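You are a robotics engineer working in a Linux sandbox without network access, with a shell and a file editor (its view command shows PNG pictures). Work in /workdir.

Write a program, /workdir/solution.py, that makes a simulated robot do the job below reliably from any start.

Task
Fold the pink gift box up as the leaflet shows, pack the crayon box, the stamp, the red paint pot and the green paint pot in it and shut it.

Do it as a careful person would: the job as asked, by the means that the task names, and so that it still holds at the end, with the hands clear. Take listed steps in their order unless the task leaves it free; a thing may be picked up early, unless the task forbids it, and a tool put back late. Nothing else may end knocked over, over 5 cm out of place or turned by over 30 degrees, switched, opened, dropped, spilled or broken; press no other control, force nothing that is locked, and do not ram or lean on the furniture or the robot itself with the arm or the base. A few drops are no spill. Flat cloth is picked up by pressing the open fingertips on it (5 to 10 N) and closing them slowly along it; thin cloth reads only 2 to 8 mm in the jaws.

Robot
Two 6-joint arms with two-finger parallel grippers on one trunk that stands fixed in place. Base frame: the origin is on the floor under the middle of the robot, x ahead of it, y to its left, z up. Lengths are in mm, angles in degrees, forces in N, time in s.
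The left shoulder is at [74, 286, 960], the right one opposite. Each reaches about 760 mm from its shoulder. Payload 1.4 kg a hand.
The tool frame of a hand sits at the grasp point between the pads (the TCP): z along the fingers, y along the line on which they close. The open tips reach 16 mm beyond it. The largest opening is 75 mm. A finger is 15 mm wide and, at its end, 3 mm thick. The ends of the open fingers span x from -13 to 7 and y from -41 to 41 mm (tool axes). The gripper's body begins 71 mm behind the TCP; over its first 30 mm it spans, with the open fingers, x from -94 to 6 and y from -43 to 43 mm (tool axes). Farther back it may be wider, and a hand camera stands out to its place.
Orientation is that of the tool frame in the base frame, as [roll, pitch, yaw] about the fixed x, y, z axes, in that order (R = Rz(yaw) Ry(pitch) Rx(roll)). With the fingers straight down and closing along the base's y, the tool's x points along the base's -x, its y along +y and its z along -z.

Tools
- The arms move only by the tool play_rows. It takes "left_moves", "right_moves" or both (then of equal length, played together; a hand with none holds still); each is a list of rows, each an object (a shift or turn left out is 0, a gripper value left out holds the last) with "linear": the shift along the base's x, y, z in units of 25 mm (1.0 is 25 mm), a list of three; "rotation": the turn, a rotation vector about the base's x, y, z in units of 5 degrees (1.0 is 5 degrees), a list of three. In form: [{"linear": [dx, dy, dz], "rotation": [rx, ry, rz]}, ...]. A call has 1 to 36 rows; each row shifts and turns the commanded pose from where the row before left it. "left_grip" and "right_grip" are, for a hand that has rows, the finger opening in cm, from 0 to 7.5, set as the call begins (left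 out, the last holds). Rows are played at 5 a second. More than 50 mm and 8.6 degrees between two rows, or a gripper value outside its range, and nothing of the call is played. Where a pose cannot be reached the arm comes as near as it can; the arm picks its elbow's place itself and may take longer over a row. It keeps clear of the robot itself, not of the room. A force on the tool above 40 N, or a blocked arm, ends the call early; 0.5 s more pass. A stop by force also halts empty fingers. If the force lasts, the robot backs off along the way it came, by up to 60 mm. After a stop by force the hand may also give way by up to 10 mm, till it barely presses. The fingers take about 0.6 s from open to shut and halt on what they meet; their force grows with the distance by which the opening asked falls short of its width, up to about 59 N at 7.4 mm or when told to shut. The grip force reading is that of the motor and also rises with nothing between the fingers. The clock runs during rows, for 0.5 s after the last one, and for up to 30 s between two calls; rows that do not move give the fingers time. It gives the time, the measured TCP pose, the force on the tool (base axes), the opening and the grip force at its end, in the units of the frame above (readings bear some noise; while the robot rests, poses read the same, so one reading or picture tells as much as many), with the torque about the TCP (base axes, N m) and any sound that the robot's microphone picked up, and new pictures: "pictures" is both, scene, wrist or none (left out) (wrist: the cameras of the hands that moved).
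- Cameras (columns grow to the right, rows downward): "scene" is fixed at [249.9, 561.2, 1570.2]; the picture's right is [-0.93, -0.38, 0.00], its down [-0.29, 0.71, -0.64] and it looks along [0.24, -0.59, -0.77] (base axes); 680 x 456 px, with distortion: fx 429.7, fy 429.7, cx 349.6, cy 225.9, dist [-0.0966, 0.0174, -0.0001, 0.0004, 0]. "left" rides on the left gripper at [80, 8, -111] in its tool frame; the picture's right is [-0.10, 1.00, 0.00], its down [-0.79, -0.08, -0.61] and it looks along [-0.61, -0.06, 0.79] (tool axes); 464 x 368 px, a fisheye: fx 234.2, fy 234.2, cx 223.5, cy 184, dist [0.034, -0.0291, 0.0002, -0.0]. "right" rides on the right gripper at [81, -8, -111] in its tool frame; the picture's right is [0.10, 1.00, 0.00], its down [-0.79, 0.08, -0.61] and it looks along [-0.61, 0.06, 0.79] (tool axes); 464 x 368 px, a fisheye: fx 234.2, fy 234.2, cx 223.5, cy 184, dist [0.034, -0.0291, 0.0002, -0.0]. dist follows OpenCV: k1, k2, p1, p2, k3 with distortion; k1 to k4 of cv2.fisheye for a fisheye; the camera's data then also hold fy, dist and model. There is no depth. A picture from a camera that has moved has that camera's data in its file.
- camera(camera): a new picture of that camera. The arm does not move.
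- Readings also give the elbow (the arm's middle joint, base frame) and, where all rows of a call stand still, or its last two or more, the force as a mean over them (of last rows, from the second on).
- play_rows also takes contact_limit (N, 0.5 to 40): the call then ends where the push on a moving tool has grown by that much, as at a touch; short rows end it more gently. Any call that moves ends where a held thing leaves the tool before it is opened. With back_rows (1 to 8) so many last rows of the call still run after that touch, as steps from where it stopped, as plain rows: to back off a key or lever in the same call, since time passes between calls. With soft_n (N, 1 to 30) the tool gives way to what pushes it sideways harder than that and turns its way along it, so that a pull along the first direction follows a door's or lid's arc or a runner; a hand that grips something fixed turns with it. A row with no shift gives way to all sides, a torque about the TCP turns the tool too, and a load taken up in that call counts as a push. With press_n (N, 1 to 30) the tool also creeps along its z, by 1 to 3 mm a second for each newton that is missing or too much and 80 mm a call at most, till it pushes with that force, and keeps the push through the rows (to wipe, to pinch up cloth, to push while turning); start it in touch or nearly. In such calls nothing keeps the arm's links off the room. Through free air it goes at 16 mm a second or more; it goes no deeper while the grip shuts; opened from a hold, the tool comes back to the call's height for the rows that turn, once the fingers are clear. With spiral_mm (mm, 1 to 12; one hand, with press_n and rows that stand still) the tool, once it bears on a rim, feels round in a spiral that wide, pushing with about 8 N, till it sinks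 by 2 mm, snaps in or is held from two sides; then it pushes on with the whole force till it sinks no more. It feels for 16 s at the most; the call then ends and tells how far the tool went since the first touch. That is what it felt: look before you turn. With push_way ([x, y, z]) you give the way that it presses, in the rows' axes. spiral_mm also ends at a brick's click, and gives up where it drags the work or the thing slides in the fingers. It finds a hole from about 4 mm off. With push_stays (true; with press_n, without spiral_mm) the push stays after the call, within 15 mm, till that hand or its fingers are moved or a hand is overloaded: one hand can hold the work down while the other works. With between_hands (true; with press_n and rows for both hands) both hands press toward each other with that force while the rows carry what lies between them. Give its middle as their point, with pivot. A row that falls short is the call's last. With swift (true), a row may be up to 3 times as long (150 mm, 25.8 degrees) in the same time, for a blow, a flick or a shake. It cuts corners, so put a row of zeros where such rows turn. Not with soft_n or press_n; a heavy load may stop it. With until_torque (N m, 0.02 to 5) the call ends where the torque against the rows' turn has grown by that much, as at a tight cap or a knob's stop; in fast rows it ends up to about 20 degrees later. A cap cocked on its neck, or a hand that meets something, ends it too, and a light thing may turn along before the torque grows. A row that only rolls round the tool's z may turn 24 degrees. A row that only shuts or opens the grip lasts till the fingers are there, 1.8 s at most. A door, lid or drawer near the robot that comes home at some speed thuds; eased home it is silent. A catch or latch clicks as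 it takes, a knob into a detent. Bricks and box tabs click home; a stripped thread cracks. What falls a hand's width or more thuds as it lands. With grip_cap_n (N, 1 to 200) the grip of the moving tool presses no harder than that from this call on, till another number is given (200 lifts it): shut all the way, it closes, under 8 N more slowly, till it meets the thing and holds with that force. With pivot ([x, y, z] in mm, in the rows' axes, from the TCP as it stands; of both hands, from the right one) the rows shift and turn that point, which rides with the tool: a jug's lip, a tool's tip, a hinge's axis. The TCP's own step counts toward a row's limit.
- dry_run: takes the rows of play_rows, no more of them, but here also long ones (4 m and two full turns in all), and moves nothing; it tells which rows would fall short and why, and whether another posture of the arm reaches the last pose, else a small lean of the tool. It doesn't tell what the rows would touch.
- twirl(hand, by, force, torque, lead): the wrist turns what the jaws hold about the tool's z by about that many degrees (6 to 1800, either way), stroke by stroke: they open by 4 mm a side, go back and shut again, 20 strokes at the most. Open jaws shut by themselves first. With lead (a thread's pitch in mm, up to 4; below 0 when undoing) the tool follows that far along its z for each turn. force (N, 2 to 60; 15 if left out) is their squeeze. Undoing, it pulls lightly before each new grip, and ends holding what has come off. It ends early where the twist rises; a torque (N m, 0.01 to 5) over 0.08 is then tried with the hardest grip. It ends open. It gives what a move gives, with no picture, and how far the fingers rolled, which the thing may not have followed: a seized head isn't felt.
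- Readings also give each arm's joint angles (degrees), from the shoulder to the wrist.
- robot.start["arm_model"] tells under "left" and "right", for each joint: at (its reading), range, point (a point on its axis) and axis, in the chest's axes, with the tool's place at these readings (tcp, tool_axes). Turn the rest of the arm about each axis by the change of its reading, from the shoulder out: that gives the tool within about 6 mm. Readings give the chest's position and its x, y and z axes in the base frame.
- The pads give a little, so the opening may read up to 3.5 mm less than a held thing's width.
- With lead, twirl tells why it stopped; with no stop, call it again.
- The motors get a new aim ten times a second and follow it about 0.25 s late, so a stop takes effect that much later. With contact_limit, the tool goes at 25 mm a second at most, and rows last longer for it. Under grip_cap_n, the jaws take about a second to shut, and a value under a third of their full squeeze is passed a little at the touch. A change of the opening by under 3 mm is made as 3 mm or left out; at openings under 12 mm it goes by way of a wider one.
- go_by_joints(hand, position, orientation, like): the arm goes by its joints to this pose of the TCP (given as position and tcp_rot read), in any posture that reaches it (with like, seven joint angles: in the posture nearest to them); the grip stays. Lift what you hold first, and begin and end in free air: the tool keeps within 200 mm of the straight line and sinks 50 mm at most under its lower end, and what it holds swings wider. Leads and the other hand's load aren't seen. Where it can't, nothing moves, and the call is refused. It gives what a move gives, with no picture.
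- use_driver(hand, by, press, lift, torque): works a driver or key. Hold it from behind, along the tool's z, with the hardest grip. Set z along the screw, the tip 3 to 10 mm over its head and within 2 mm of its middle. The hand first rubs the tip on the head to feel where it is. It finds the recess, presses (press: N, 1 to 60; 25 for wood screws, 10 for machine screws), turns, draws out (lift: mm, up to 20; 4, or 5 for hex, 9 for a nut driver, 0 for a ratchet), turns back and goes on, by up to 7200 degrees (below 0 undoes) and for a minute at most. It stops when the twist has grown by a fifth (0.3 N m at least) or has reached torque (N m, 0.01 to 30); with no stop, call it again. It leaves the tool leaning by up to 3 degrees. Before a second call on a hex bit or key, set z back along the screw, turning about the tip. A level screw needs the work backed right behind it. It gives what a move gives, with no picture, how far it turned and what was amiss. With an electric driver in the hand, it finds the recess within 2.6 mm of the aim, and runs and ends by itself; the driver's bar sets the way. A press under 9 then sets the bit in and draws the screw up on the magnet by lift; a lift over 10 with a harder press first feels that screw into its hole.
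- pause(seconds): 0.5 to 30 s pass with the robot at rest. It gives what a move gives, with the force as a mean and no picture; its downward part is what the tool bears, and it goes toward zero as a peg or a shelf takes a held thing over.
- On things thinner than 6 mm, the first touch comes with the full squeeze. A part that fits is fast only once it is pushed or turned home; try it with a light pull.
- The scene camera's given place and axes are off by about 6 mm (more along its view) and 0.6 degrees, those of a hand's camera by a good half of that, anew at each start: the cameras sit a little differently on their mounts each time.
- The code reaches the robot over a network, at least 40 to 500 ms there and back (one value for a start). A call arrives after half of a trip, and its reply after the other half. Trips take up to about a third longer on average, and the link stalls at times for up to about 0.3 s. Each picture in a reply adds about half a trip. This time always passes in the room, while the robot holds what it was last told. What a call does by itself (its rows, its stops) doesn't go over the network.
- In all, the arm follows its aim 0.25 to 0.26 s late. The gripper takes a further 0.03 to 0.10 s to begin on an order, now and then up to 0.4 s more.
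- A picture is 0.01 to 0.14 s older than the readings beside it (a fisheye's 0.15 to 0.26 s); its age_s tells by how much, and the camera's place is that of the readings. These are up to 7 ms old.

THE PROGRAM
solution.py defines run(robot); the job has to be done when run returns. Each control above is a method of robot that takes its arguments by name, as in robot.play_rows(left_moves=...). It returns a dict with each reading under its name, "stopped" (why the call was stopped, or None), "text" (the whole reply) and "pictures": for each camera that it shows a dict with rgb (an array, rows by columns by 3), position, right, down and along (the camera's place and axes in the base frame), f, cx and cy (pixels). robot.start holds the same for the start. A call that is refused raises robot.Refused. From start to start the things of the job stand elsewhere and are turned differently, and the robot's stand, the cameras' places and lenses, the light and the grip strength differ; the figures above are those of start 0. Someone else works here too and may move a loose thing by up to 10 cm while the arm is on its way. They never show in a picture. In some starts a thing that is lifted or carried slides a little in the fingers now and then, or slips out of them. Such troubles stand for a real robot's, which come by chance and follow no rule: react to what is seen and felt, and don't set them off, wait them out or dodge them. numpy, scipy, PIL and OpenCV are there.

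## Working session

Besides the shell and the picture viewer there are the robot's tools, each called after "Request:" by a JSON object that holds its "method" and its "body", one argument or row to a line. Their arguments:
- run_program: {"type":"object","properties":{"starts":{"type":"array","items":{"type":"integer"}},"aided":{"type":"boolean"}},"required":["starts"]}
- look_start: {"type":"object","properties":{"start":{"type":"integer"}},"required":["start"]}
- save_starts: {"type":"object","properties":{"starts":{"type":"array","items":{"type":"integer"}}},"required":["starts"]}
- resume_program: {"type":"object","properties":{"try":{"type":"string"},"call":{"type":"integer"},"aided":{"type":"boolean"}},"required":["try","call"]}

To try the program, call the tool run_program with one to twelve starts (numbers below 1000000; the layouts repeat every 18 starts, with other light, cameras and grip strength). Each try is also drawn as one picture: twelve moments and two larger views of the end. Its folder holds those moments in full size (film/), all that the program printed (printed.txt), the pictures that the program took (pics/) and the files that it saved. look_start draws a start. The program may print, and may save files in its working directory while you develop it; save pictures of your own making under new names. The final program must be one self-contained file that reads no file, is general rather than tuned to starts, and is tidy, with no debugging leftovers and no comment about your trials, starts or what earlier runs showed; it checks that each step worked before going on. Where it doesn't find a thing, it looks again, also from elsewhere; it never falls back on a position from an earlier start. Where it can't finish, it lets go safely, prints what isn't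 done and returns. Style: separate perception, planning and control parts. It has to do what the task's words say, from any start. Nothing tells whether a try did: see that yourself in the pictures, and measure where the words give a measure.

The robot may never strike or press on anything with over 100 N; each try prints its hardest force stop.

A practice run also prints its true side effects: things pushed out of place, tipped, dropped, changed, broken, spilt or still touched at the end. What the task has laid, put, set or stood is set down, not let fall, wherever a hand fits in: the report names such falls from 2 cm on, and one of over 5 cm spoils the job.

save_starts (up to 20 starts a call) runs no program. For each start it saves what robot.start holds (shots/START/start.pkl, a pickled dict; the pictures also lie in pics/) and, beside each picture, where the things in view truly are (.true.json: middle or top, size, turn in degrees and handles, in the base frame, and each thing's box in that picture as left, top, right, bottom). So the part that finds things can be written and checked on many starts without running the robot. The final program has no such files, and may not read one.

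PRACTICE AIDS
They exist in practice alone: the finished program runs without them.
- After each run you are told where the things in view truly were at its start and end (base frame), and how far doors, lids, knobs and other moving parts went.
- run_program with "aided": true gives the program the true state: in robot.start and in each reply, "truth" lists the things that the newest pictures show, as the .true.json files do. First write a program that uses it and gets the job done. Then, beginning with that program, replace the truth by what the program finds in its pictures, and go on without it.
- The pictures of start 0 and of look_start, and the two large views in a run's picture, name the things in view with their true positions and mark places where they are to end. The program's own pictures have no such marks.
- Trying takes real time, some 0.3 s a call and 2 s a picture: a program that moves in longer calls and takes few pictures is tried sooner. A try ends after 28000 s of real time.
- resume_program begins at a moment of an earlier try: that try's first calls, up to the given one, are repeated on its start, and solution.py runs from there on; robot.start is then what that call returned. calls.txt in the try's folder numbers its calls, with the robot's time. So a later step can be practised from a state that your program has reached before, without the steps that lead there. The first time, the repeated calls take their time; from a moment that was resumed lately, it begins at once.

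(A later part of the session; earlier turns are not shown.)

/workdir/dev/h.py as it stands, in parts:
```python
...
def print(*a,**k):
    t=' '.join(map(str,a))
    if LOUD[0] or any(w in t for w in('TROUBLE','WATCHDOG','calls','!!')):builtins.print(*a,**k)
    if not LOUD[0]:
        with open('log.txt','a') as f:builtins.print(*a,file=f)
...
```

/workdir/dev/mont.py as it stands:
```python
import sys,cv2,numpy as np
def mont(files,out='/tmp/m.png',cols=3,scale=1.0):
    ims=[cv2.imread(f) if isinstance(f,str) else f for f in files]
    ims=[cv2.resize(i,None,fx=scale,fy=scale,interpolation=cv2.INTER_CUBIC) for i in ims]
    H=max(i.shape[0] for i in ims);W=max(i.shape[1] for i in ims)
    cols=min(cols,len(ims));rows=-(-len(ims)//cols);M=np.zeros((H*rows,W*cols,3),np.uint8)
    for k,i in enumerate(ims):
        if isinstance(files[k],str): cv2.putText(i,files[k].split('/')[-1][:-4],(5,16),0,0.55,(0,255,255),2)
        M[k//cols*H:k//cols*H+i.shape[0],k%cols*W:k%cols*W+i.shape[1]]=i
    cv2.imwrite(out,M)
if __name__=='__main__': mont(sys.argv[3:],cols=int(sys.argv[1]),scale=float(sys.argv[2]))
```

View /tmp/open.png

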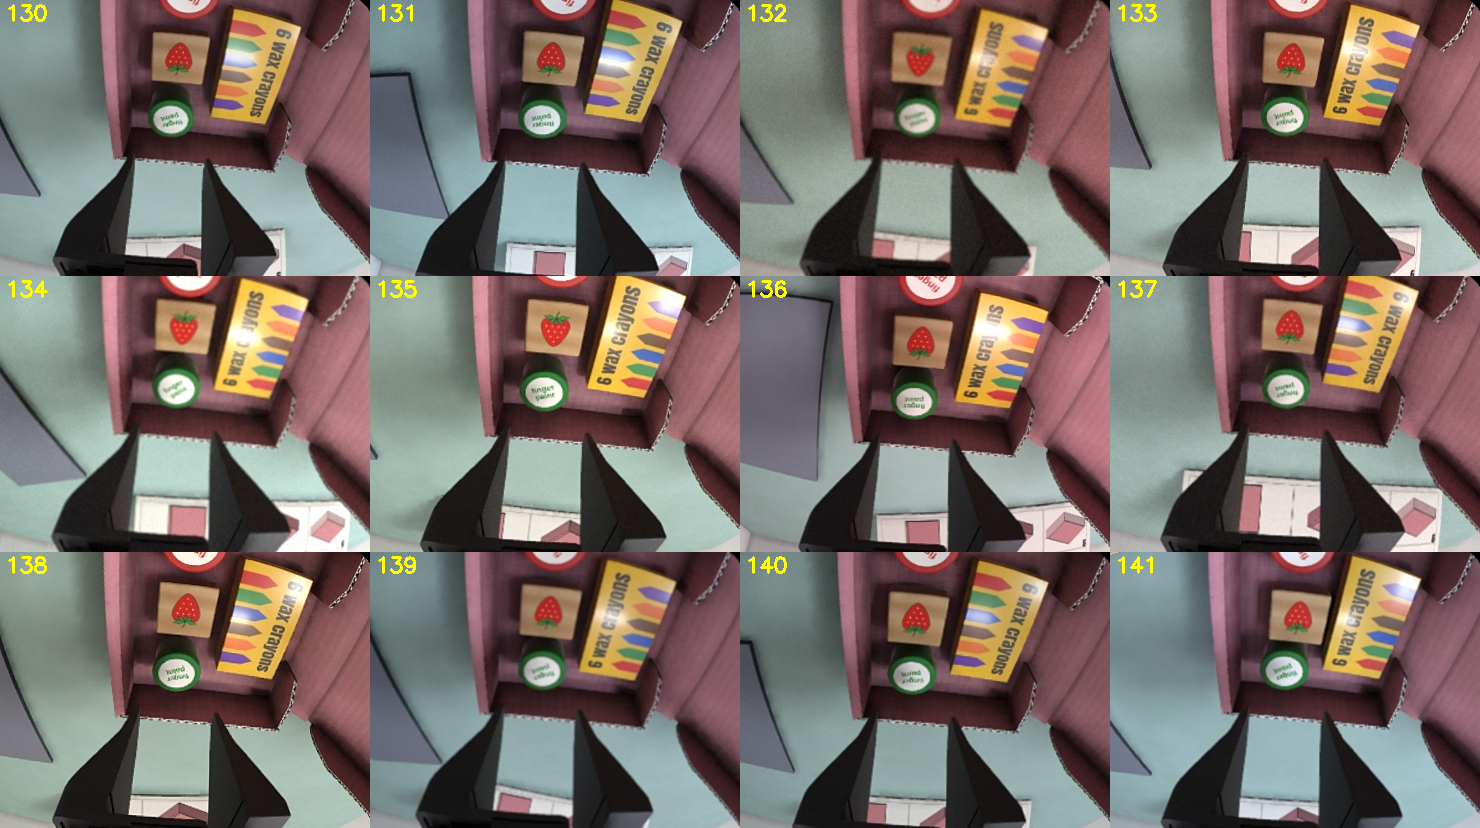

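View /tmp/shut.png

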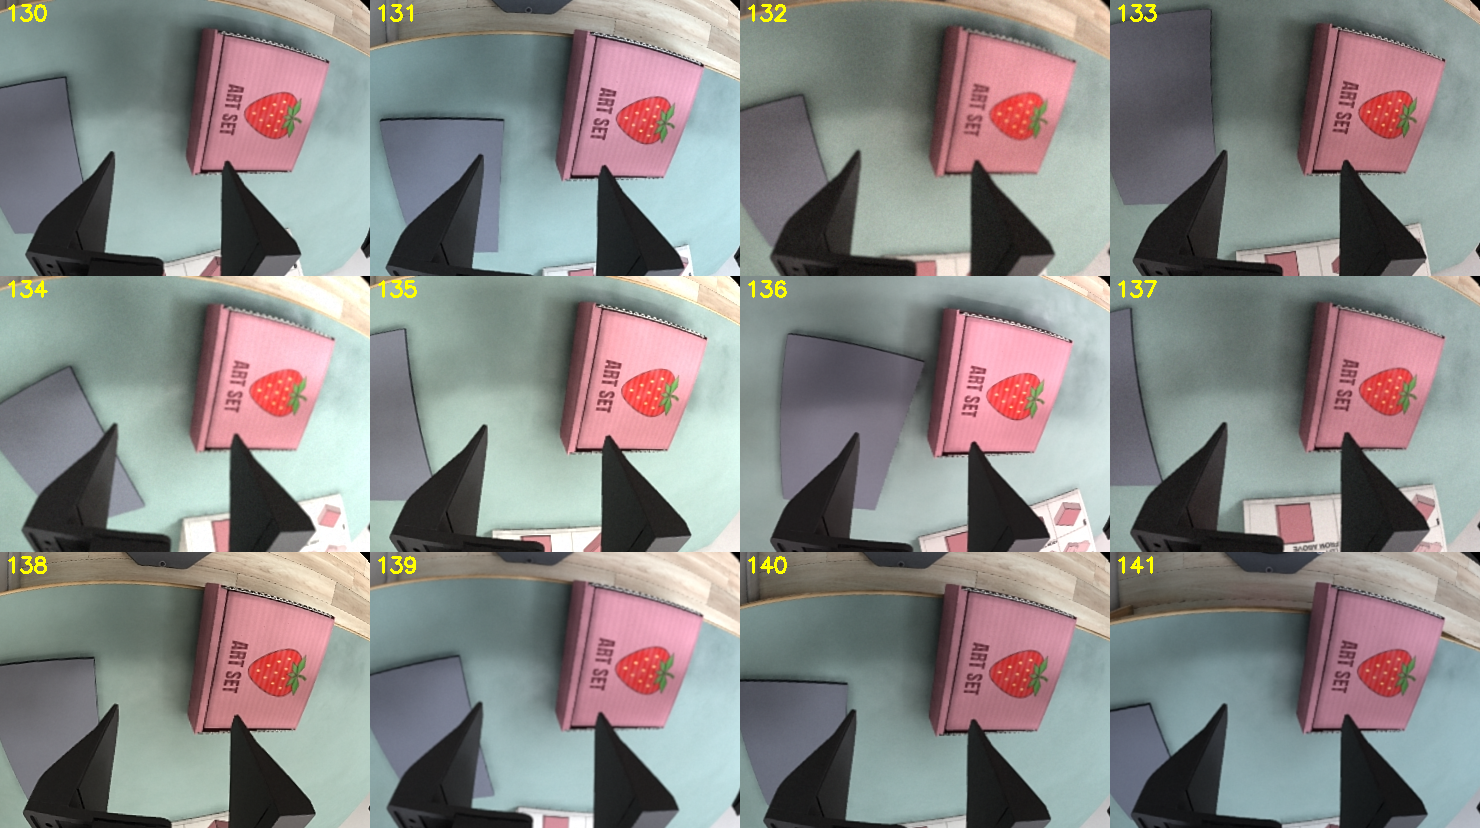

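```bash
cd /workdir; for s in 137 138 141; do echo $s; grep -n go_by_joints runs/085_start$s/calls.txt | tr '\n' ';'; echo; done; ls dev/*.png *.png /tmp/*leaf* 2>/dev/null | head -20; for s in 130 139; do ls runs/085_start$s/pics/*.png | sed 's/.*\///; s/.png//; s/_left/l/; s/_right/r/' | tr '\n' ' '; echo; done
```

```text
137
362:362 520.5 s go_by_joints;367:367 528.6 s go_by_joints;417:417 595.0 s go_by_joints;444:444 633.9 s go_by_joints;
138
371:371 542.4 s go_by_joints;397:397 580.6 s go_by_joints;
141
372:372 537.2 s go_by_joints;398:398 575.2 s go_by_joints;503:503 734.2 s go_by_joints;
000l 000r 000_scene 003_scene 005l 009l 013l 017l 021l 031l 041l 052l 068l 086l 090l 100l 104l 113l 123l 137l 140l 150l 153l 162l 171l 180l 194l 211l 214l 223l 232l 245l 248l 257l 265l 276l 279l 288l 292r 295r 299r 302r 306l 315l 318l 323r 334r 337r 348r 351r 358r 363l 399r 403r 409r 417r 420r 426l 436l 439l 450l 453l 462l 470r 473r 476r 487r 489r 492r 502r 504r 507r 518r 520r 523r 533r 536r 546r 578r 
000l 000r 000_scene 003_scene 005l 009l 013l 016l 020l 024l 033l 043l 053l 063l 078l 097l 101l 110l 114l 123l 132l 146l 150l 159l 162l 171l 174l 183l 192l 201l 213l 229l 233l 241l 250l 263l 266l 275l 283l 294l 297l 306l 310r 314r 317r 320r 324l 333l 336l 341r 352r 355r 365r 369r 376r 379r 387r 390r 397r 400r 408r 412l 472r 477l 509r 512r 518r 527r 530r 535l 545l 548l 559l 562l 571l 579r 582r 585r 595r 597r 600r 611r 613r 616r 626r 628r 631r 642r 644r 654r 686r 
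```

```bash
cd /workdir/runs/085_start139/pics; python3 /workdir/dev/mont.py 4 0.8 365_right.png 369_right.png 379_right.png 390_right.png 400_right.png 408_right.png 412_left.png 472_right.png 477_left.png 509_right.png 512_right.png 518_right.png
```

```text
(no output)
```

View /tmp/m.png

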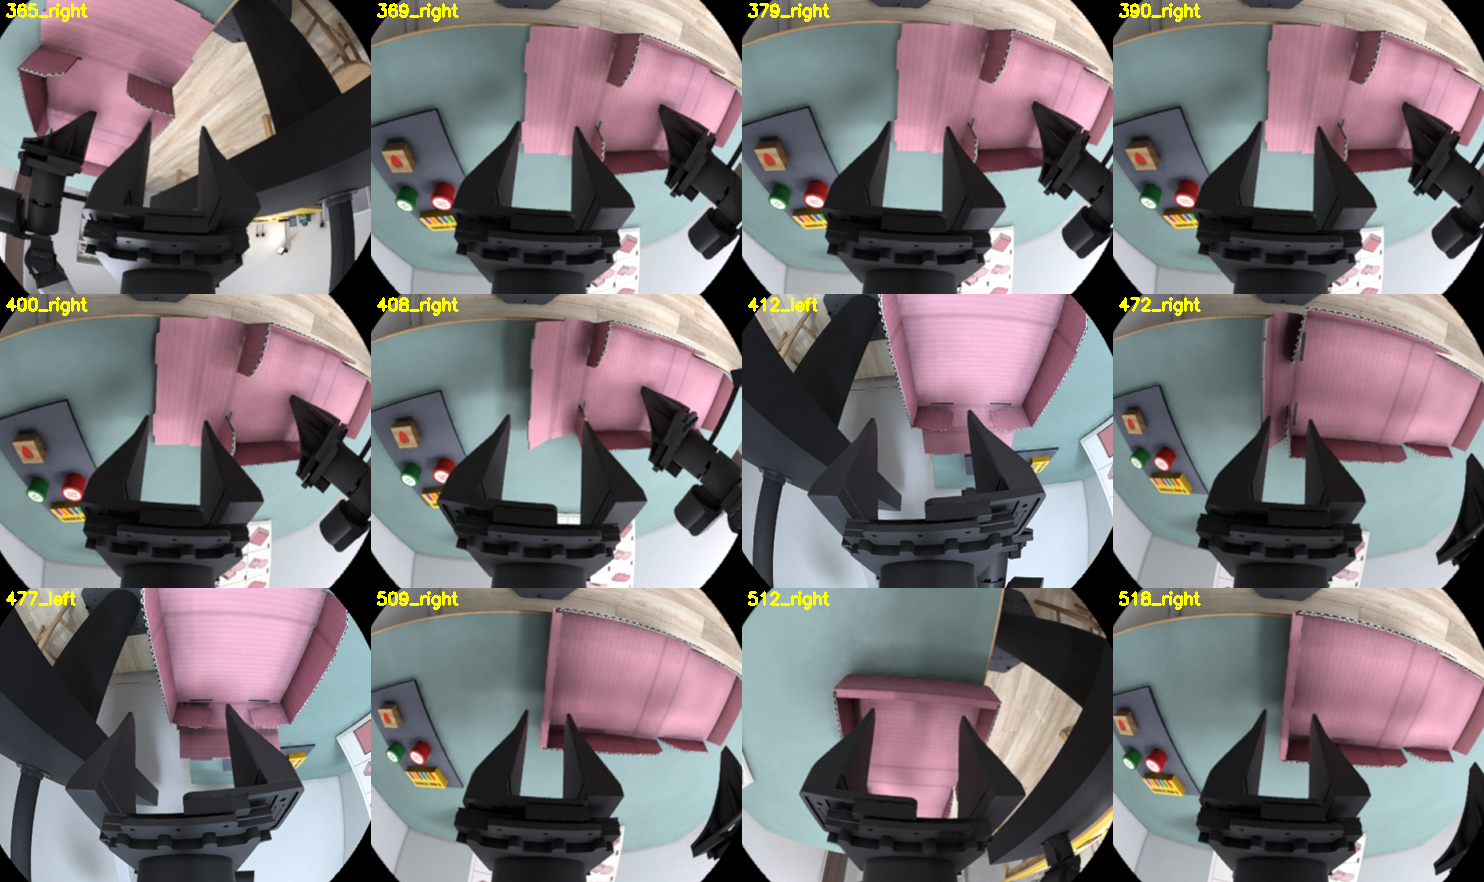

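```bash
cd /workdir; cat dev/harness_solution.py; ls dev | tr '\n' ' '; ls /tmp/*.png | tr '\n' ' '
```

```text
import sys
sys.path.insert(0,'/workdir/dev')
from h import *
def plan(j):
    for _,step in j.steps():
        s=step.__name__
        print('==',s,'call',j.spy.n,'t',j.spy.last['t'])
        j.watch={'fold_front_wall':('right',4),'shut_lid':('right',2)}.get(s)
        j.carry_out(step);j.watch=None;j.true(s)
    j.stand_clear();j.spy.pause(seconds=20);j.true('later')
def run(robot):main(robot,plan,None,4000,False)
__pycache__ all.sh cal11.pkl calib.py cam.py colfit.py core.py dsee.py est11.pkl exp_065.py exp_070.py fit.py geval.py h.py harness_drop.py harness_solution.py kin.py lib.py m.sh mock.py mock2.py mont.py off.py plan_057.py plan_058.py rd.py sheet.py solution_080.py solution_085.py src_073 src_074 src_075 src_076 src_079 src_080 src_081 src_085 steps.py tabs.py tgood.py tlay.py tr.py tscan.py tsee.py where.py /tmp/a.png /tmp/b.png /tmp/m.png /tmp/m0.png /tmp/m1.png /tmp/open.png /tmp/shut.png 
```

```bash
cd /workdir; python3 - <<'E'
import cv2,glob,numpy as np
# the largest leaflet view among one try's pictures
best=[]
for f in glob.glob('runs/085_start13[0-5]/pics/*.png'):
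    i=cv2.imread(f);h=cv2.cvtColor(i,cv2.COLOR_BGR2HSV)
    w=((h[...,1]<30)&(h[...,2]>170)).astype(np.uint8);p=((h[...,0]>160)|(h[...,0]<8))&(h[...,1]>50)&(h[...,2]>100)
    c=cv2.morphologyEx(w,cv2.MORPH_CLOSE,np.ones((31,31),np.uint8))
    best.append(((c.astype(bool)&p).sum(),f))
best.sort(reverse=True);print(best[:4])
import sys;sys.path.insert(0,'dev');from mont import mont
mont([f for _,f in best[:2]],cols=2,scale=1.6)
E
```

```text
[(np.int64(5117), 'runs/085_start135/pics/009_left.png'), (np.int64(5020), 'runs/085_start132/pics/490_right.png'), (np.int64(4843), 'runs/085_start134/pics/429_right.png'), (np.int64(4072), 'runs/085_start134/pics/438_right.png')]
```

View /tmp/m.png

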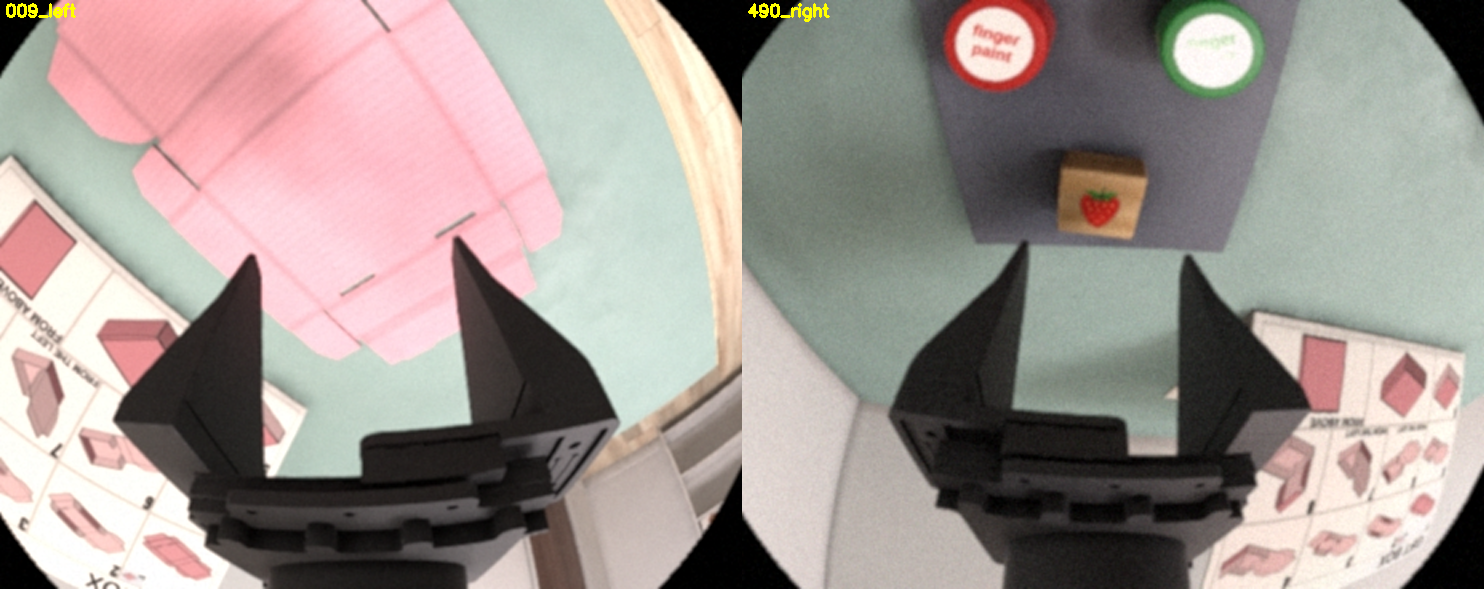

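```bash
cd /workdir; cp dev/harness_solution.py solution.py
```

```text
(no output)
```

Request:
{"method": "run_program", "body": {
  "starts": [139,137,141,142,143,144,145,146,147,157],
  "aided": true
}}

```text
start 139: the program ran to its end; ended at 816 s after 573 calls; force stops 0; side effects: none; picture: runs/086_start139/film.png
truly, at the start (base frame, mm): pink gift box middle [461.0, 213.0, 741.0], turned 175.0 degrees; crayon box middle [602.0, -194.0, 757.0], turned -79.0 degrees; pink gift box inside top [461.0, 211.0, 743.0], turned 175.0 degrees; stamp middle [439.0, -218.0, 758.0], turned -88.0 degrees; red paint pot middle [516.0, -168.0, 763.0], turned -102.0 degrees; green paint pot middle [527.0, -244.0, 763.0], turned -62.0 degrees; pink gift box right back ear middle [344.0, 124.0, 741.0], turned to 0.0 degrees (shut 90.0, open 0.0); pink gift box right lid wing middle [345.0, 26.0, 741.0], turned to 0.0 degrees (shut 90.0, open 0.0); pink gift box right side middle [352.0, 223.0, 741.0], turned to 0.0 degrees (shut 90.0, open 0.0); pink gift box lid flap middle [437.0, -69.0, 741.0], turned to 0.0 degrees (shut 90.0, open 0.0); pink gift box back wall middle [453.0, 114.0, 741.0], turned to -0.0 degrees (shut 90.0, open 0.0); pink gift box lid middle [444.0, 21.0, 741.0], turned to 0.0 degrees (shut 90.0, open 0.0); goods board middle [518.0, -207.0, 744.0], turned -82.0 degrees; pink gift box right front ear middle [361.0, 324.0, 741.0], turned to -0.0 degrees (shut 90.0, open 0.0); pink gift box left lid wing middle [543.0, 9.0, 741.0], turned to 0.0 degrees (shut 90.0, open 0.0); pink gift box left back ear middle [561.0, 105.0, 741.0], turned to 0.0 degrees (shut 90.0, open 0.0)
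truly, at the end (base frame, mm): pink gift box middle [371.0, 59.0, 741.0], turned 0.0 degrees; crayon box middle [373.0, 89.0, 752.0], turned 180.0 degrees; pink gift box inside top [371.0, 60.0, 743.0], turned 0.0 degrees; stamp middle [372.0, 31.0, 753.0], turned -89.0 degrees; green paint pot middle [415.0, 30.0, 758.0], turned -62.0 degrees; pink gift box wall top middle [371.0, -15.0, 787.0], turned to 90.3 degrees (shut 90.0, open 0.0); pink gift box front wall middle [371.0, -18.0, 764.0], turned to 89.4 degrees (shut 90.0, open 0.0); pink gift box inner wall middle [371.0, -11.0, 764.0], turned to 88.8 degrees (shut 90.0, open 0.0); pink gift box back wall middle [371.0, 136.0, 764.0], turned to 87.4 degrees (shut 90.0, open 0.0); pink gift box lid flap middle [371.0, -7.0, 762.0], turned to 84.3 degrees (shut 90.0, open 0.0); pink gift box left front ear middle [314.0, -15.0, 763.0], turned to 89.6 degrees (shut 90.0, open 0.0); pink gift box right back ear middle [432.0, 132.0, 764.0], turned to 89.4 degrees (shut 90.0, open 0.0); pink gift box left back ear middle [311.0, 132.0, 763.0], turned to 89.4 degrees (shut 90.0, open 0.0); pink gift box lid middle [371.0, 66.0, 783.0], turned to 95.3 degrees (shut 90.0, open 0.0); pink gift box left side middle [285.0, 59.0, 764.0], turned to 91.2 degrees (shut 90.0, open 0.0); pink gift box left lid wing middle [290.0, 64.0, 766.0], turned to 91.6 degrees (shut 90.0, open 0.0)
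truly, parts that move: pink gift box right back ear turns from 90 (shut) to 0 (open) degrees: 0 at the start, -8.7 to 167 on the way, 89.4 at the end; pink gift box right lid wing turns from 90 (shut) to 0 (open) degrees: 0 at the start, 0 to 168.4 on the way, 91.4 at the end; pink gift box right side turns from 90 (shut) to 0 (open) degrees: 0 at the start, 0 to 138.2 on the way, 89.7 at the end; pink gift box lid flap turns from 90 (shut) to 0 (open) degrees: 0 at the start, 0 to 112.5 on the way, 84.3 at the end; pink gift box back wall turns from 90 (shut) to 0 (open) degrees: -0 at the start, -0.2 to 90.7 on the way, 87.4 at the end; pink gift box lid turns from 90 (shut) to 0 (open) degrees: 0 at the start, -0.4 to 95.3 on the way, 95.3 at the end; pink gift box right front ear turns from 90 (shut) to 0 (open) degrees: -0 at the start, -8.7 to 158.1 on the way, 89.6 at the end; pink gift box left lid wing turns from 90 (shut) to 0 (open) degrees: 0 at the start, 0 to 170.7 on the way, 91.6 at the end
calls 573 t 815.5 real 2195 cpu 24

start 137: the program ran to its end; ended at 849 s after 602 calls; force stops 0; side effects: none; picture: runs/086_start137/film.png
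truly, at the start (base frame, mm): pink gift box middle [401.0, 124.0, 741.0], turned -179.0 degrees; crayon box middle [475.0, -313.0, 757.0], turned -88.0 degrees; pink gift box inside top [402.0, 122.0, 743.0], turned -179.0 degrees; stamp middle [310.0, -309.0, 758.0], turned -97.0 degrees; red paint pot middle [394.0, -273.0, 763.0], turned -111.0 degrees; green paint pot middle [392.0, -349.0, 763.0], turned -71.0 degrees; pink gift box right back ear middle [295.0, 23.0, 741.0], turned to 0.0 degrees (shut 90.0, open 0.0); pink gift box right side middle [292.0, 122.0, 741.0], turned to 0.0 degrees (shut 90.0, open 0.0); goods board middle [390.0, -311.0, 744.0], turned -91.0 degrees; pink gift box right lid wing middle [307.0, -74.0, 741.0], turned to 0.0 degrees (shut 90.0, open 0.0); pink gift box back wall middle [404.0, 25.0, 741.0], turned to -0.0 degrees (shut 90.0, open 0.0); pink gift box lid middle [406.0, -69.0, 741.0], turned to 0.0 degrees (shut 90.0, open 0.0); pink gift box right front ear middle [290.0, 223.0, 741.0], turned to -0.0 degrees (shut 90.0, open 0.0); pink gift box lid flap middle [408.0, -158.0, 741.0], turned to 0.0 degrees (shut 90.0, open 0.0); pink gift box front wall middle [399.0, 223.0, 741.0], turned to -0.0 degrees (shut 90.0, open 0.0); pink gift box left back ear middle [513.0, 28.0, 741.0], turned to 0.0 degrees (shut 90.0, open 0.0)
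truly, at the end (base frame, mm): pink gift box middle [357.0, 51.0, 741.0], turned -1.0 degrees; pink gift box inside top [357.0, 52.0, 743.0], turned -1.0 degrees; stamp middle [360.0, 23.0, 753.0], turned -91.0 degrees; red paint pot middle [308.0, 22.0, 758.0], turned -112.0 degrees; green paint pot middle [407.0, 24.0, 758.0], turned -72.0 degrees; pink gift box wall top middle [355.0, -23.0, 787.0], turned to 87.3 degrees (shut 90.0, open 0.0); pink gift box front wall middle [355.0, -26.0, 764.0], turned to 89.4 degrees (shut 90.0, open 0.0); pink gift box inner wall middle [356.0, -19.0, 765.0], turned to 91.7 degrees (shut 90.0, open 0.0); pink gift box back wall middle [359.0, 128.0, 764.0], turned to 87.4 degrees (shut 90.0, open 0.0); pink gift box lid flap middle [356.0, -14.0, 762.0], turned to 84.3 degrees (shut 90.0, open 0.0); pink gift box left front ear middle [298.0, -22.0, 763.0], turned to 89.6 degrees (shut 90.0, open 0.0); pink gift box right back ear middle [420.0, 123.0, 764.0], turned to 89.4 degrees (shut 90.0, open 0.0); pink gift box left back ear middle [298.0, 125.0, 763.0], turned to 89.4 degrees (shut 90.0, open 0.0); pink gift box lid middle [357.0, 58.0, 783.0], turned to 95.3 degrees (shut 90.0, open 0.0); pink gift box left lid wing middle [276.0, 57.0, 766.0], turned to 91.9 degrees (shut 90.0, open 0.0); pink gift box left side middle [271.0, 52.0, 764.0], turned to 91.0 degrees (shut 90.0, open 0.0)
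truly, parts that move: pink gift box right back ear turns from 90 (shut) to 0 (open) degrees: 0 at the start, -15.1 to 165.6 on the way, 89.4 at the end; pink gift box right side turns from 90 (shut) to 0 (open) degrees: 0 at the start, 0 to 141.4 on the way, 89.7 at the end; pink gift box right lid wing turns from 90 (shut) to 0 (open) degrees: 0 at the start, 0 to 168.4 on the way, 91.8 at the end; pink gift box back wall turns from 90 (shut) to 0 (open) degrees: -0 at the start, -0.1 to 90.7 on the way, 87.4 at the end; pink gift box lid turns from 90 (shut) to 0 (open) degrees: 0 at the start, -0.4 to 95.3 on the way, 95.3 at the end; pink gift box right front ear turns from 90 (shut) to 0 (open) degrees: -0 at the start, -15.1 to 155.1 on the way, 89.6 at the end; pink gift box lid flap turns from 90 (shut) to 0 (open) degrees: 0 at the start, 0 to 113.9 on the way, 84.3 at the end; pink gift box front wall turns from 90 (shut) to 0 (open) degrees: -0 at the start, -1.4 to 91.3 on the way, 89.4 at the end
calls 602 t 848.9 real 2386 cpu 25

start 141: the program ran to its end; ended at 844 s after 590 calls; force stops 0; side effects: none; picture: runs/086_start141/film.png
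truly, at the start (base frame, mm): pink gift box middle [438.0, 107.0, 741.0], turned 158.0 degrees; crayon box middle [620.0, -289.0, 757.0], turned -82.0 degrees; pink gift box inside top [437.0, 105.0, 743.0], turned 158.0 degrees; stamp middle [455.0, -305.0, 758.0], turned -91.0 degrees; red paint pot middle [534.0, -259.0, 763.0], turned -105.0 degrees; green paint pot middle [542.0, -335.0, 763.0], turned -65.0 degrees; pink gift box right back ear middle [300.0, 56.0, 741.0], turned to 0.0 degrees (shut 90.0, open 0.0); pink gift box right lid wing middle [273.0, -39.0, 741.0], turned to 0.0 degrees (shut 90.0, open 0.0); pink gift box right side middle [336.0, 147.0, 741.0], turned to 0.0 degrees (shut 90.0, open 0.0); pink gift box back wall middle [401.0, 15.0, 741.0], turned to -0.0 degrees (shut 90.0, open 0.0); pink gift box lid middle [366.0, -73.0, 741.0], turned to -0.0 degrees (shut 90.0, open 0.0); pink gift box lid flap middle [333.0, -156.0, 741.0], turned to 0.0 degrees (shut 90.0, open 0.0); pink gift box right front ear middle [374.0, 242.0, 741.0], turned to -0.0 degrees (shut 90.0, open 0.0); pink gift box left lid wing middle [457.0, -112.0, 741.0], turned to 0.0 degrees (shut 90.0, open 0.0); pink gift box left back ear middle [502.0, -25.0, 741.0], turned to 0.0 degrees (shut 90.0, open 0.0); pink gift box front wall middle [474.0, 199.0, 741.0], turned to -0.0 degrees (shut 90.0, open 0.0)
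truly, at the end (base frame, mm): pink gift box middle [340.0, 46.0, 741.0], turned -1.0 degrees; crayon box middle [344.0, 73.0, 752.0], turned 178.0 degrees; pink gift box inside top [340.0, 47.0, 743.0], turned -1.0 degrees; red paint pot middle [300.0, 16.0, 761.0], turned -165.0 degrees; green paint pot middle [387.0, 17.0, 758.0], turned -65.0 degrees; pink gift box wall top middle [339.0, -28.0, 786.0], turned to 90.7 degrees (shut 90.0, open 0.0); pink gift box front wall middle [339.0, -31.0, 764.0], turned to 89.4 degrees (shut 90.0, open 0.0); pink gift box inner wall middle [339.0, -24.0, 764.0], turned to 88.4 degrees (shut 90.0, open 0.0); pink gift box back wall middle [342.0, 123.0, 764.0], turned to 87.4 degrees (shut 90.0, open 0.0); pink gift box lid flap middle [339.0, -19.0, 762.0], turned to 84.5 degrees (shut 90.0, open 0.0); pink gift box left front ear middle [282.0, -27.0, 763.0], turned to 89.6 degrees (shut 90.0, open 0.0); pink gift box right back ear middle [403.0, 118.0, 764.0], turned to 89.4 degrees (shut 90.0, open 0.0); pink gift box left back ear middle [281.0, 120.0, 763.0], turned to 89.5 degrees (shut 90.0, open 0.0); pink gift box lid middle [340.0, 53.0, 783.0], turned to 95.1 degrees (shut 90.0, open 0.0); pink gift box left lid wing middle [259.0, 52.0, 766.0], turned to 90.4 degrees (shut 90.0, open 0.0); pink gift box left side middle [254.0, 47.0, 764.0], turned to 91.5 degrees (shut 90.0, open 0.0)
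truly, parts that move: pink gift box right back ear turns from 90 (shut) to 0 (open) degrees: 0 at the start, -9.3 to 168.2 on the way, 89.4 at the end; pink gift box right lid wing turns from 90 (shut) to 0 (open) degrees: 0 at the start, 0 to 169.7 on the way, 91.7 at the end; pink gift box right side turns from 90 (shut) to 0 (open) degrees: 0 at the start, 0 to 138.8 on the way, 90 at the end; pink gift box back wall turns from 90 (shut) to 0 (open) degrees: -0 at the start, -0.2 to 90.7 on the way, 87.4 at the end; pink gift box lid turns from 90 (shut) to 0 (open) degrees: -0 at the start, -0.2 to 95.1 on the way, 95.1 at the end; pink gift box lid flap turns from 90 (shut) to 0 (open) degrees: 0 at the start, 0 to 113.1 on the way, 84.5 at the end; pink gift box right front ear turns from 90 (shut) to 0 (open) degrees: -0 at the start, -9.3 to 157.3 on the way, 89.6 at the end; pink gift box left lid wing turns from 90 (shut) to 0 (open) degrees: 0 at the start, 0 to 166.6 on the way, 90.4 at the end
calls 590 t 843.3 real 2240 cpu 25

start 142: the program ran to its end; ended at 1077 s after 696 calls; force stops 0; side effects: none; picture: runs/086_start142/film.png
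truly, at the start (base frame, mm): pink gift box middle [441.0, 211.0, 741.0], turned 154.0 degrees; crayon box middle [561.0, -232.0, 757.0], turned -84.0 degrees; pink gift box inside top [441.0, 209.0, 743.0], turned 154.0 degrees; stamp middle [396.0, -242.0, 758.0], turned -93.0 degrees; red paint pot middle [477.0, -199.0, 763.0], turned -107.0 degrees; green paint pot middle [482.0, -275.0, 763.0], turned -67.0 degrees; pink gift box lid middle [355.0, 37.0, 741.0], turned to -0.0 degrees (shut 90.0, open 0.0); pink gift box right lid wing middle [265.0, 79.0, 741.0], turned to 0.0 degrees (shut 90.0, open 0.0); pink gift box back wall middle [397.0, 122.0, 741.0], turned to -0.0 degrees (shut 90.0, open 0.0); pink gift box right back ear middle [300.0, 171.0, 741.0], turned to 0.0 degrees (shut 90.0, open 0.0); pink gift box lid flap middle [315.0, -43.0, 741.0], turned to 0.0 degrees (shut 90.0, open 0.0); pink gift box left lid wing middle [443.0, -9.0, 741.0], turned to 0.0 degrees (shut 90.0, open 0.0); pink gift box left back ear middle [495.0, 74.0, 741.0], turned to 0.0 degrees (shut 90.0, open 0.0); pink gift box right side middle [344.0, 259.0, 741.0], turned to 0.0 degrees (shut 90.0, open 0.0); pink gift box left side middle [539.0, 162.0, 741.0], turned to 0.0 degrees (shut 90.0, open 0.0); pink gift box front wall middle [486.0, 299.0, 741.0], turned to -0.0 degrees (shut 90.0, open 0.0)
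truly, at the end (base frame, mm): pink gift box middle [360.0, 132.0, 742.0], turned -1.0 degrees; crayon box middle [561.0, -232.0, 757.0], turned -84.0 degrees; pink gift box inside top [360.0, 133.0, 743.0], turned -1.0 degrees; stamp middle [396.0, -242.0, 758.0], turned -93.0 degrees; red paint pot middle [477.0, -199.0, 763.0], turned -107.0 degrees; green paint pot middle [482.0, -275.0, 763.0], turned -67.0 degrees; pink gift box lid middle [365.0, 325.0, 742.0], turned to -0.0 degrees (shut 90.0, open 0.0); pink gift box right lid wing middle [446.0, 326.0, 759.0], turned to 91.9 degrees (shut 90.0, open 0.0); pink gift box left lid wing middle [283.0, 330.0, 759.0], turned to 91.0 degrees (shut 90.0, open 0.0); pink gift box back wall middle [363.0, 231.0, 742.0], turned to 0.0 degrees (shut 90.0, open 0.0); pink gift box right back ear middle [451.0, 228.0, 764.0], turned to 0.9 degrees (shut 90.0, open 0.0); pink gift box left back ear middle [274.0, 232.0, 764.0], turned to 0.6 degrees (shut 90.0, open 0.0); pink gift box lid flap middle [367.0, 406.0, 757.0], turned to 57.6 degrees (shut 90.0, open 0.0); pink gift box right side middle [449.0, 130.0, 764.0], turned to 83.6 degrees (shut 90.0, open 0.0); pink gift box left side middle [271.0, 134.0, 764.0], turned to 83.8 degrees (shut 90.0, open 0.0); goods board middle [476.0, -237.0, 744.0], turned -87.0 degrees
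truly, parts that move: pink gift box lid turns from 90 (shut) to 0 (open) degrees: -0 at the start, -0.1 to 0.4 on the way, -0 at the end; pink gift box right lid wing turns from 90 (shut) to 0 (open) degrees: 0 at the start, 0 to 167.8 on the way, 91.9 at the end; pink gift box back wall turns from 90 (shut) to 0 (open) degrees: -0 at the start, -0.1 to 1.3 on the way, 0 at the end; pink gift box right back ear turns from 90 (shut) to 0 (open) degrees: 0 at the start, -14.2 to 1.1 on the way, 0.9 at the end; pink gift box lid flap turns from 90 (shut) to 0 (open) degrees: 0 at the start, 0 to 113.5 on the way, 57.6 at the end; pink gift box left lid wing turns from 90 (shut) to 0 (open) degrees: 0 at the start, 0 to 167.2 on the way, 91 at the end; pink gift box left back ear turns from 90 (shut) to 0 (open) degrees: 0 at the start, -14.8 to 1.2 on the way, 0.6 at the end; pink gift box right side turns from 90 (shut) to 0 (open) degrees: 0 at the start, 0 to 141.2 on the way, 83.6 at the end
TROUBLE the front wall does not lock
calls 696 t 1077.1 real 3251 cpu 20

start 143: the program ran to its end; ended at 822 s after 604 calls; force stops 0; side effects: none; picture: runs/086_start143/film.png
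truly, at the start (base frame, mm): pink gift box middle [357.0, 318.0, 741.0], turned 180.0 degrees; crayon box middle [461.0, -144.0, 757.0], turned -88.0 degrees; pink gift box inside top [357.0, 316.0, 743.0], turned 180.0 degrees; stamp middle [296.0, -142.0, 758.0], turned -97.0 degrees; red paint pot middle [379.0, -105.0, 763.0], turned -111.0 degrees; green paint pot middle [378.0, -181.0, 763.0], turned -71.0 degrees; pink gift box lid flap middle [356.0, 35.0, 741.0], turned to 0.0 degrees (shut 90.0, open 0.0); goods board middle [376.0, -143.0, 744.0], turned -91.0 degrees; pink gift box right lid wing middle [257.0, 122.0, 741.0], turned to 0.0 degrees (shut 90.0, open 0.0); pink gift box right back ear middle [247.0, 220.0, 741.0], turned to 0.0 degrees (shut 90.0, open 0.0); pink gift box lid middle [356.0, 125.0, 741.0], turned to 0.0 degrees (shut 90.0, open 0.0); pink gift box back wall middle [356.0, 219.0, 741.0], turned to -0.0 degrees (shut 90.0, open 0.0); pink gift box right side middle [247.0, 318.0, 741.0], turned to 0.0 degrees (shut 90.0, open 0.0); pink gift box left lid wing middle [455.0, 122.0, 741.0], turned to 0.0 degrees (shut 90.0, open 0.0); pink gift box left back ear middle [465.0, 219.0, 741.0], turned to 0.0 degrees (shut 90.0, open 0.0); pink gift box left side middle [466.0, 318.0, 741.0], turned to 0.0 degrees (shut 90.0, open 0.0)
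truly, at the end (base frame, mm): pink gift box middle [357.0, 52.0, 741.0], turned 0.0 degrees; pink gift box inside top [357.0, 54.0, 743.0], turned 0.0 degrees; stamp middle [356.0, 24.0, 753.0], turned -179.0 degrees; red paint pot middle [304.0, 23.0, 758.0], turned -111.0 degrees; green paint pot middle [400.0, 23.0, 758.0], turned -71.0 degrees; pink gift box wall top middle [357.0, -21.0, 786.0], turned to 90.8 degrees (shut 90.0, open 0.0); pink gift box front wall middle [357.0, -25.0, 764.0], turned to 89.4 degrees (shut 90.0, open 0.0); pink gift box back wall middle [357.0, 130.0, 764.0], turned to 87.4 degrees (shut 90.0, open 0.0); pink gift box inner wall middle [357.0, -17.0, 764.0], turned to 88.4 degrees (shut 90.0, open 0.0); pink gift box lid flap middle [357.0, -13.0, 762.0], turned to 84.3 degrees (shut 90.0, open 0.0); pink gift box left front ear middle [299.0, -21.0, 764.0], turned to 89.6 degrees (shut 90.0, open 0.0); pink gift box right back ear middle [419.0, 125.0, 764.0], turned to 89.4 degrees (shut 90.0, open 0.0); pink gift box left back ear middle [297.0, 126.0, 764.0], turned to 89.4 degrees (shut 90.0, open 0.0); goods board middle [376.0, -143.0, 744.0], turned -91.0 degrees; pink gift box lid middle [357.0, 59.0, 783.0], turned to 95.3 degrees (shut 90.0, open 0.0); pink gift box left side middle [271.0, 53.0, 764.0], turned to 90.5 degrees (shut 90.0, open 0.0)
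truly, parts that move: pink gift box lid flap turns from 90 (shut) to 0 (open) degrees: 0 at the start, 0 to 115.1 on the way, 84.3 at the end; pink gift box right lid wing turns from 90 (shut) to 0 (open) degrees: 0 at the start, 0 to 168.1 on the way, 90.8 at the end; pink gift box right back ear turns from 90 (shut) to 0 (open) degrees: 0 at the start, -13.8 to 166.8 on the way, 89.4 at the end; pink gift box lid turns from 90 (shut) to 0 (open) degrees: 0 at the start, -0.3 to 95.3 on the way, 95.3 at the end; pink gift box back wall turns from 90 (shut) to 0 (open) degrees: -0 at the start, -0.1 to 90.7 on the way, 87.4 at the end; pink gift box right side turns from 90 (shut) to 0 (open) degrees: 0 at the start, 0 to 141 on the way, 89.8 at the end; pink gift box left lid wing turns from 90 (shut) to 0 (open) degrees: 0 at the start, 0 to 169.8 on the way, 91.6 at the end; pink gift box left back ear turns from 90 (shut) to 0 (open) degrees: 0 at the start, -17.9 to 165.6 on the way, 89.4 at the end
calls 604 t 822.3 real 2253 cpu 24

start 144: the program ran to its end; ended at 810 s after 585 calls; force stops 0; side effects: none; picture: runs/086_start144/film.png
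truly, at the start (base frame, mm): pink gift box middle [468.0, 160.0, 741.0], turned 159.0 degrees; crayon box middle [592.0, -303.0, 757.0], turned -87.0 degrees; pink gift box inside top [468.0, 158.0, 743.0], turned 159.0 degrees; stamp middle [427.0, -302.0, 758.0], turned -96.0 degrees; red paint pot middle [510.0, -264.0, 763.0], turned -110.0 degrees; green paint pot middle [510.0, -340.0, 763.0], turned -70.0 degrees; pink gift box right lid wing middle [305.0, 13.0, 741.0], turned to 0.0 degrees (shut 90.0, open 0.0); pink gift box right back ear middle [331.0, 107.0, 741.0], turned to 0.0 degrees (shut 90.0, open 0.0); pink gift box lid middle [398.0, -21.0, 741.0], turned to 0.0 degrees (shut 90.0, open 0.0); pink gift box back wall middle [432.0, 67.0, 741.0], turned to -0.0 degrees (shut 90.0, open 0.0); pink gift box right side middle [367.0, 199.0, 741.0], turned to 0.0 degrees (shut 90.0, open 0.0); pink gift box lid flap middle [366.0, -104.0, 741.0], turned to 0.0 degrees (shut 90.0, open 0.0); pink gift box left lid wing middle [490.0, -59.0, 741.0], turned to 0.0 degrees (shut 90.0, open 0.0); pink gift box left back ear middle [534.0, 28.0, 741.0], turned to 0.0 degrees (shut 90.0, open 0.0); pink gift box right front ear middle [404.0, 294.0, 741.0], turned to -0.0 degrees (shut 90.0, open 0.0); pink gift box front wall middle [504.0, 252.0, 741.0], turned to -0.0 degrees (shut 90.0, open 0.0)
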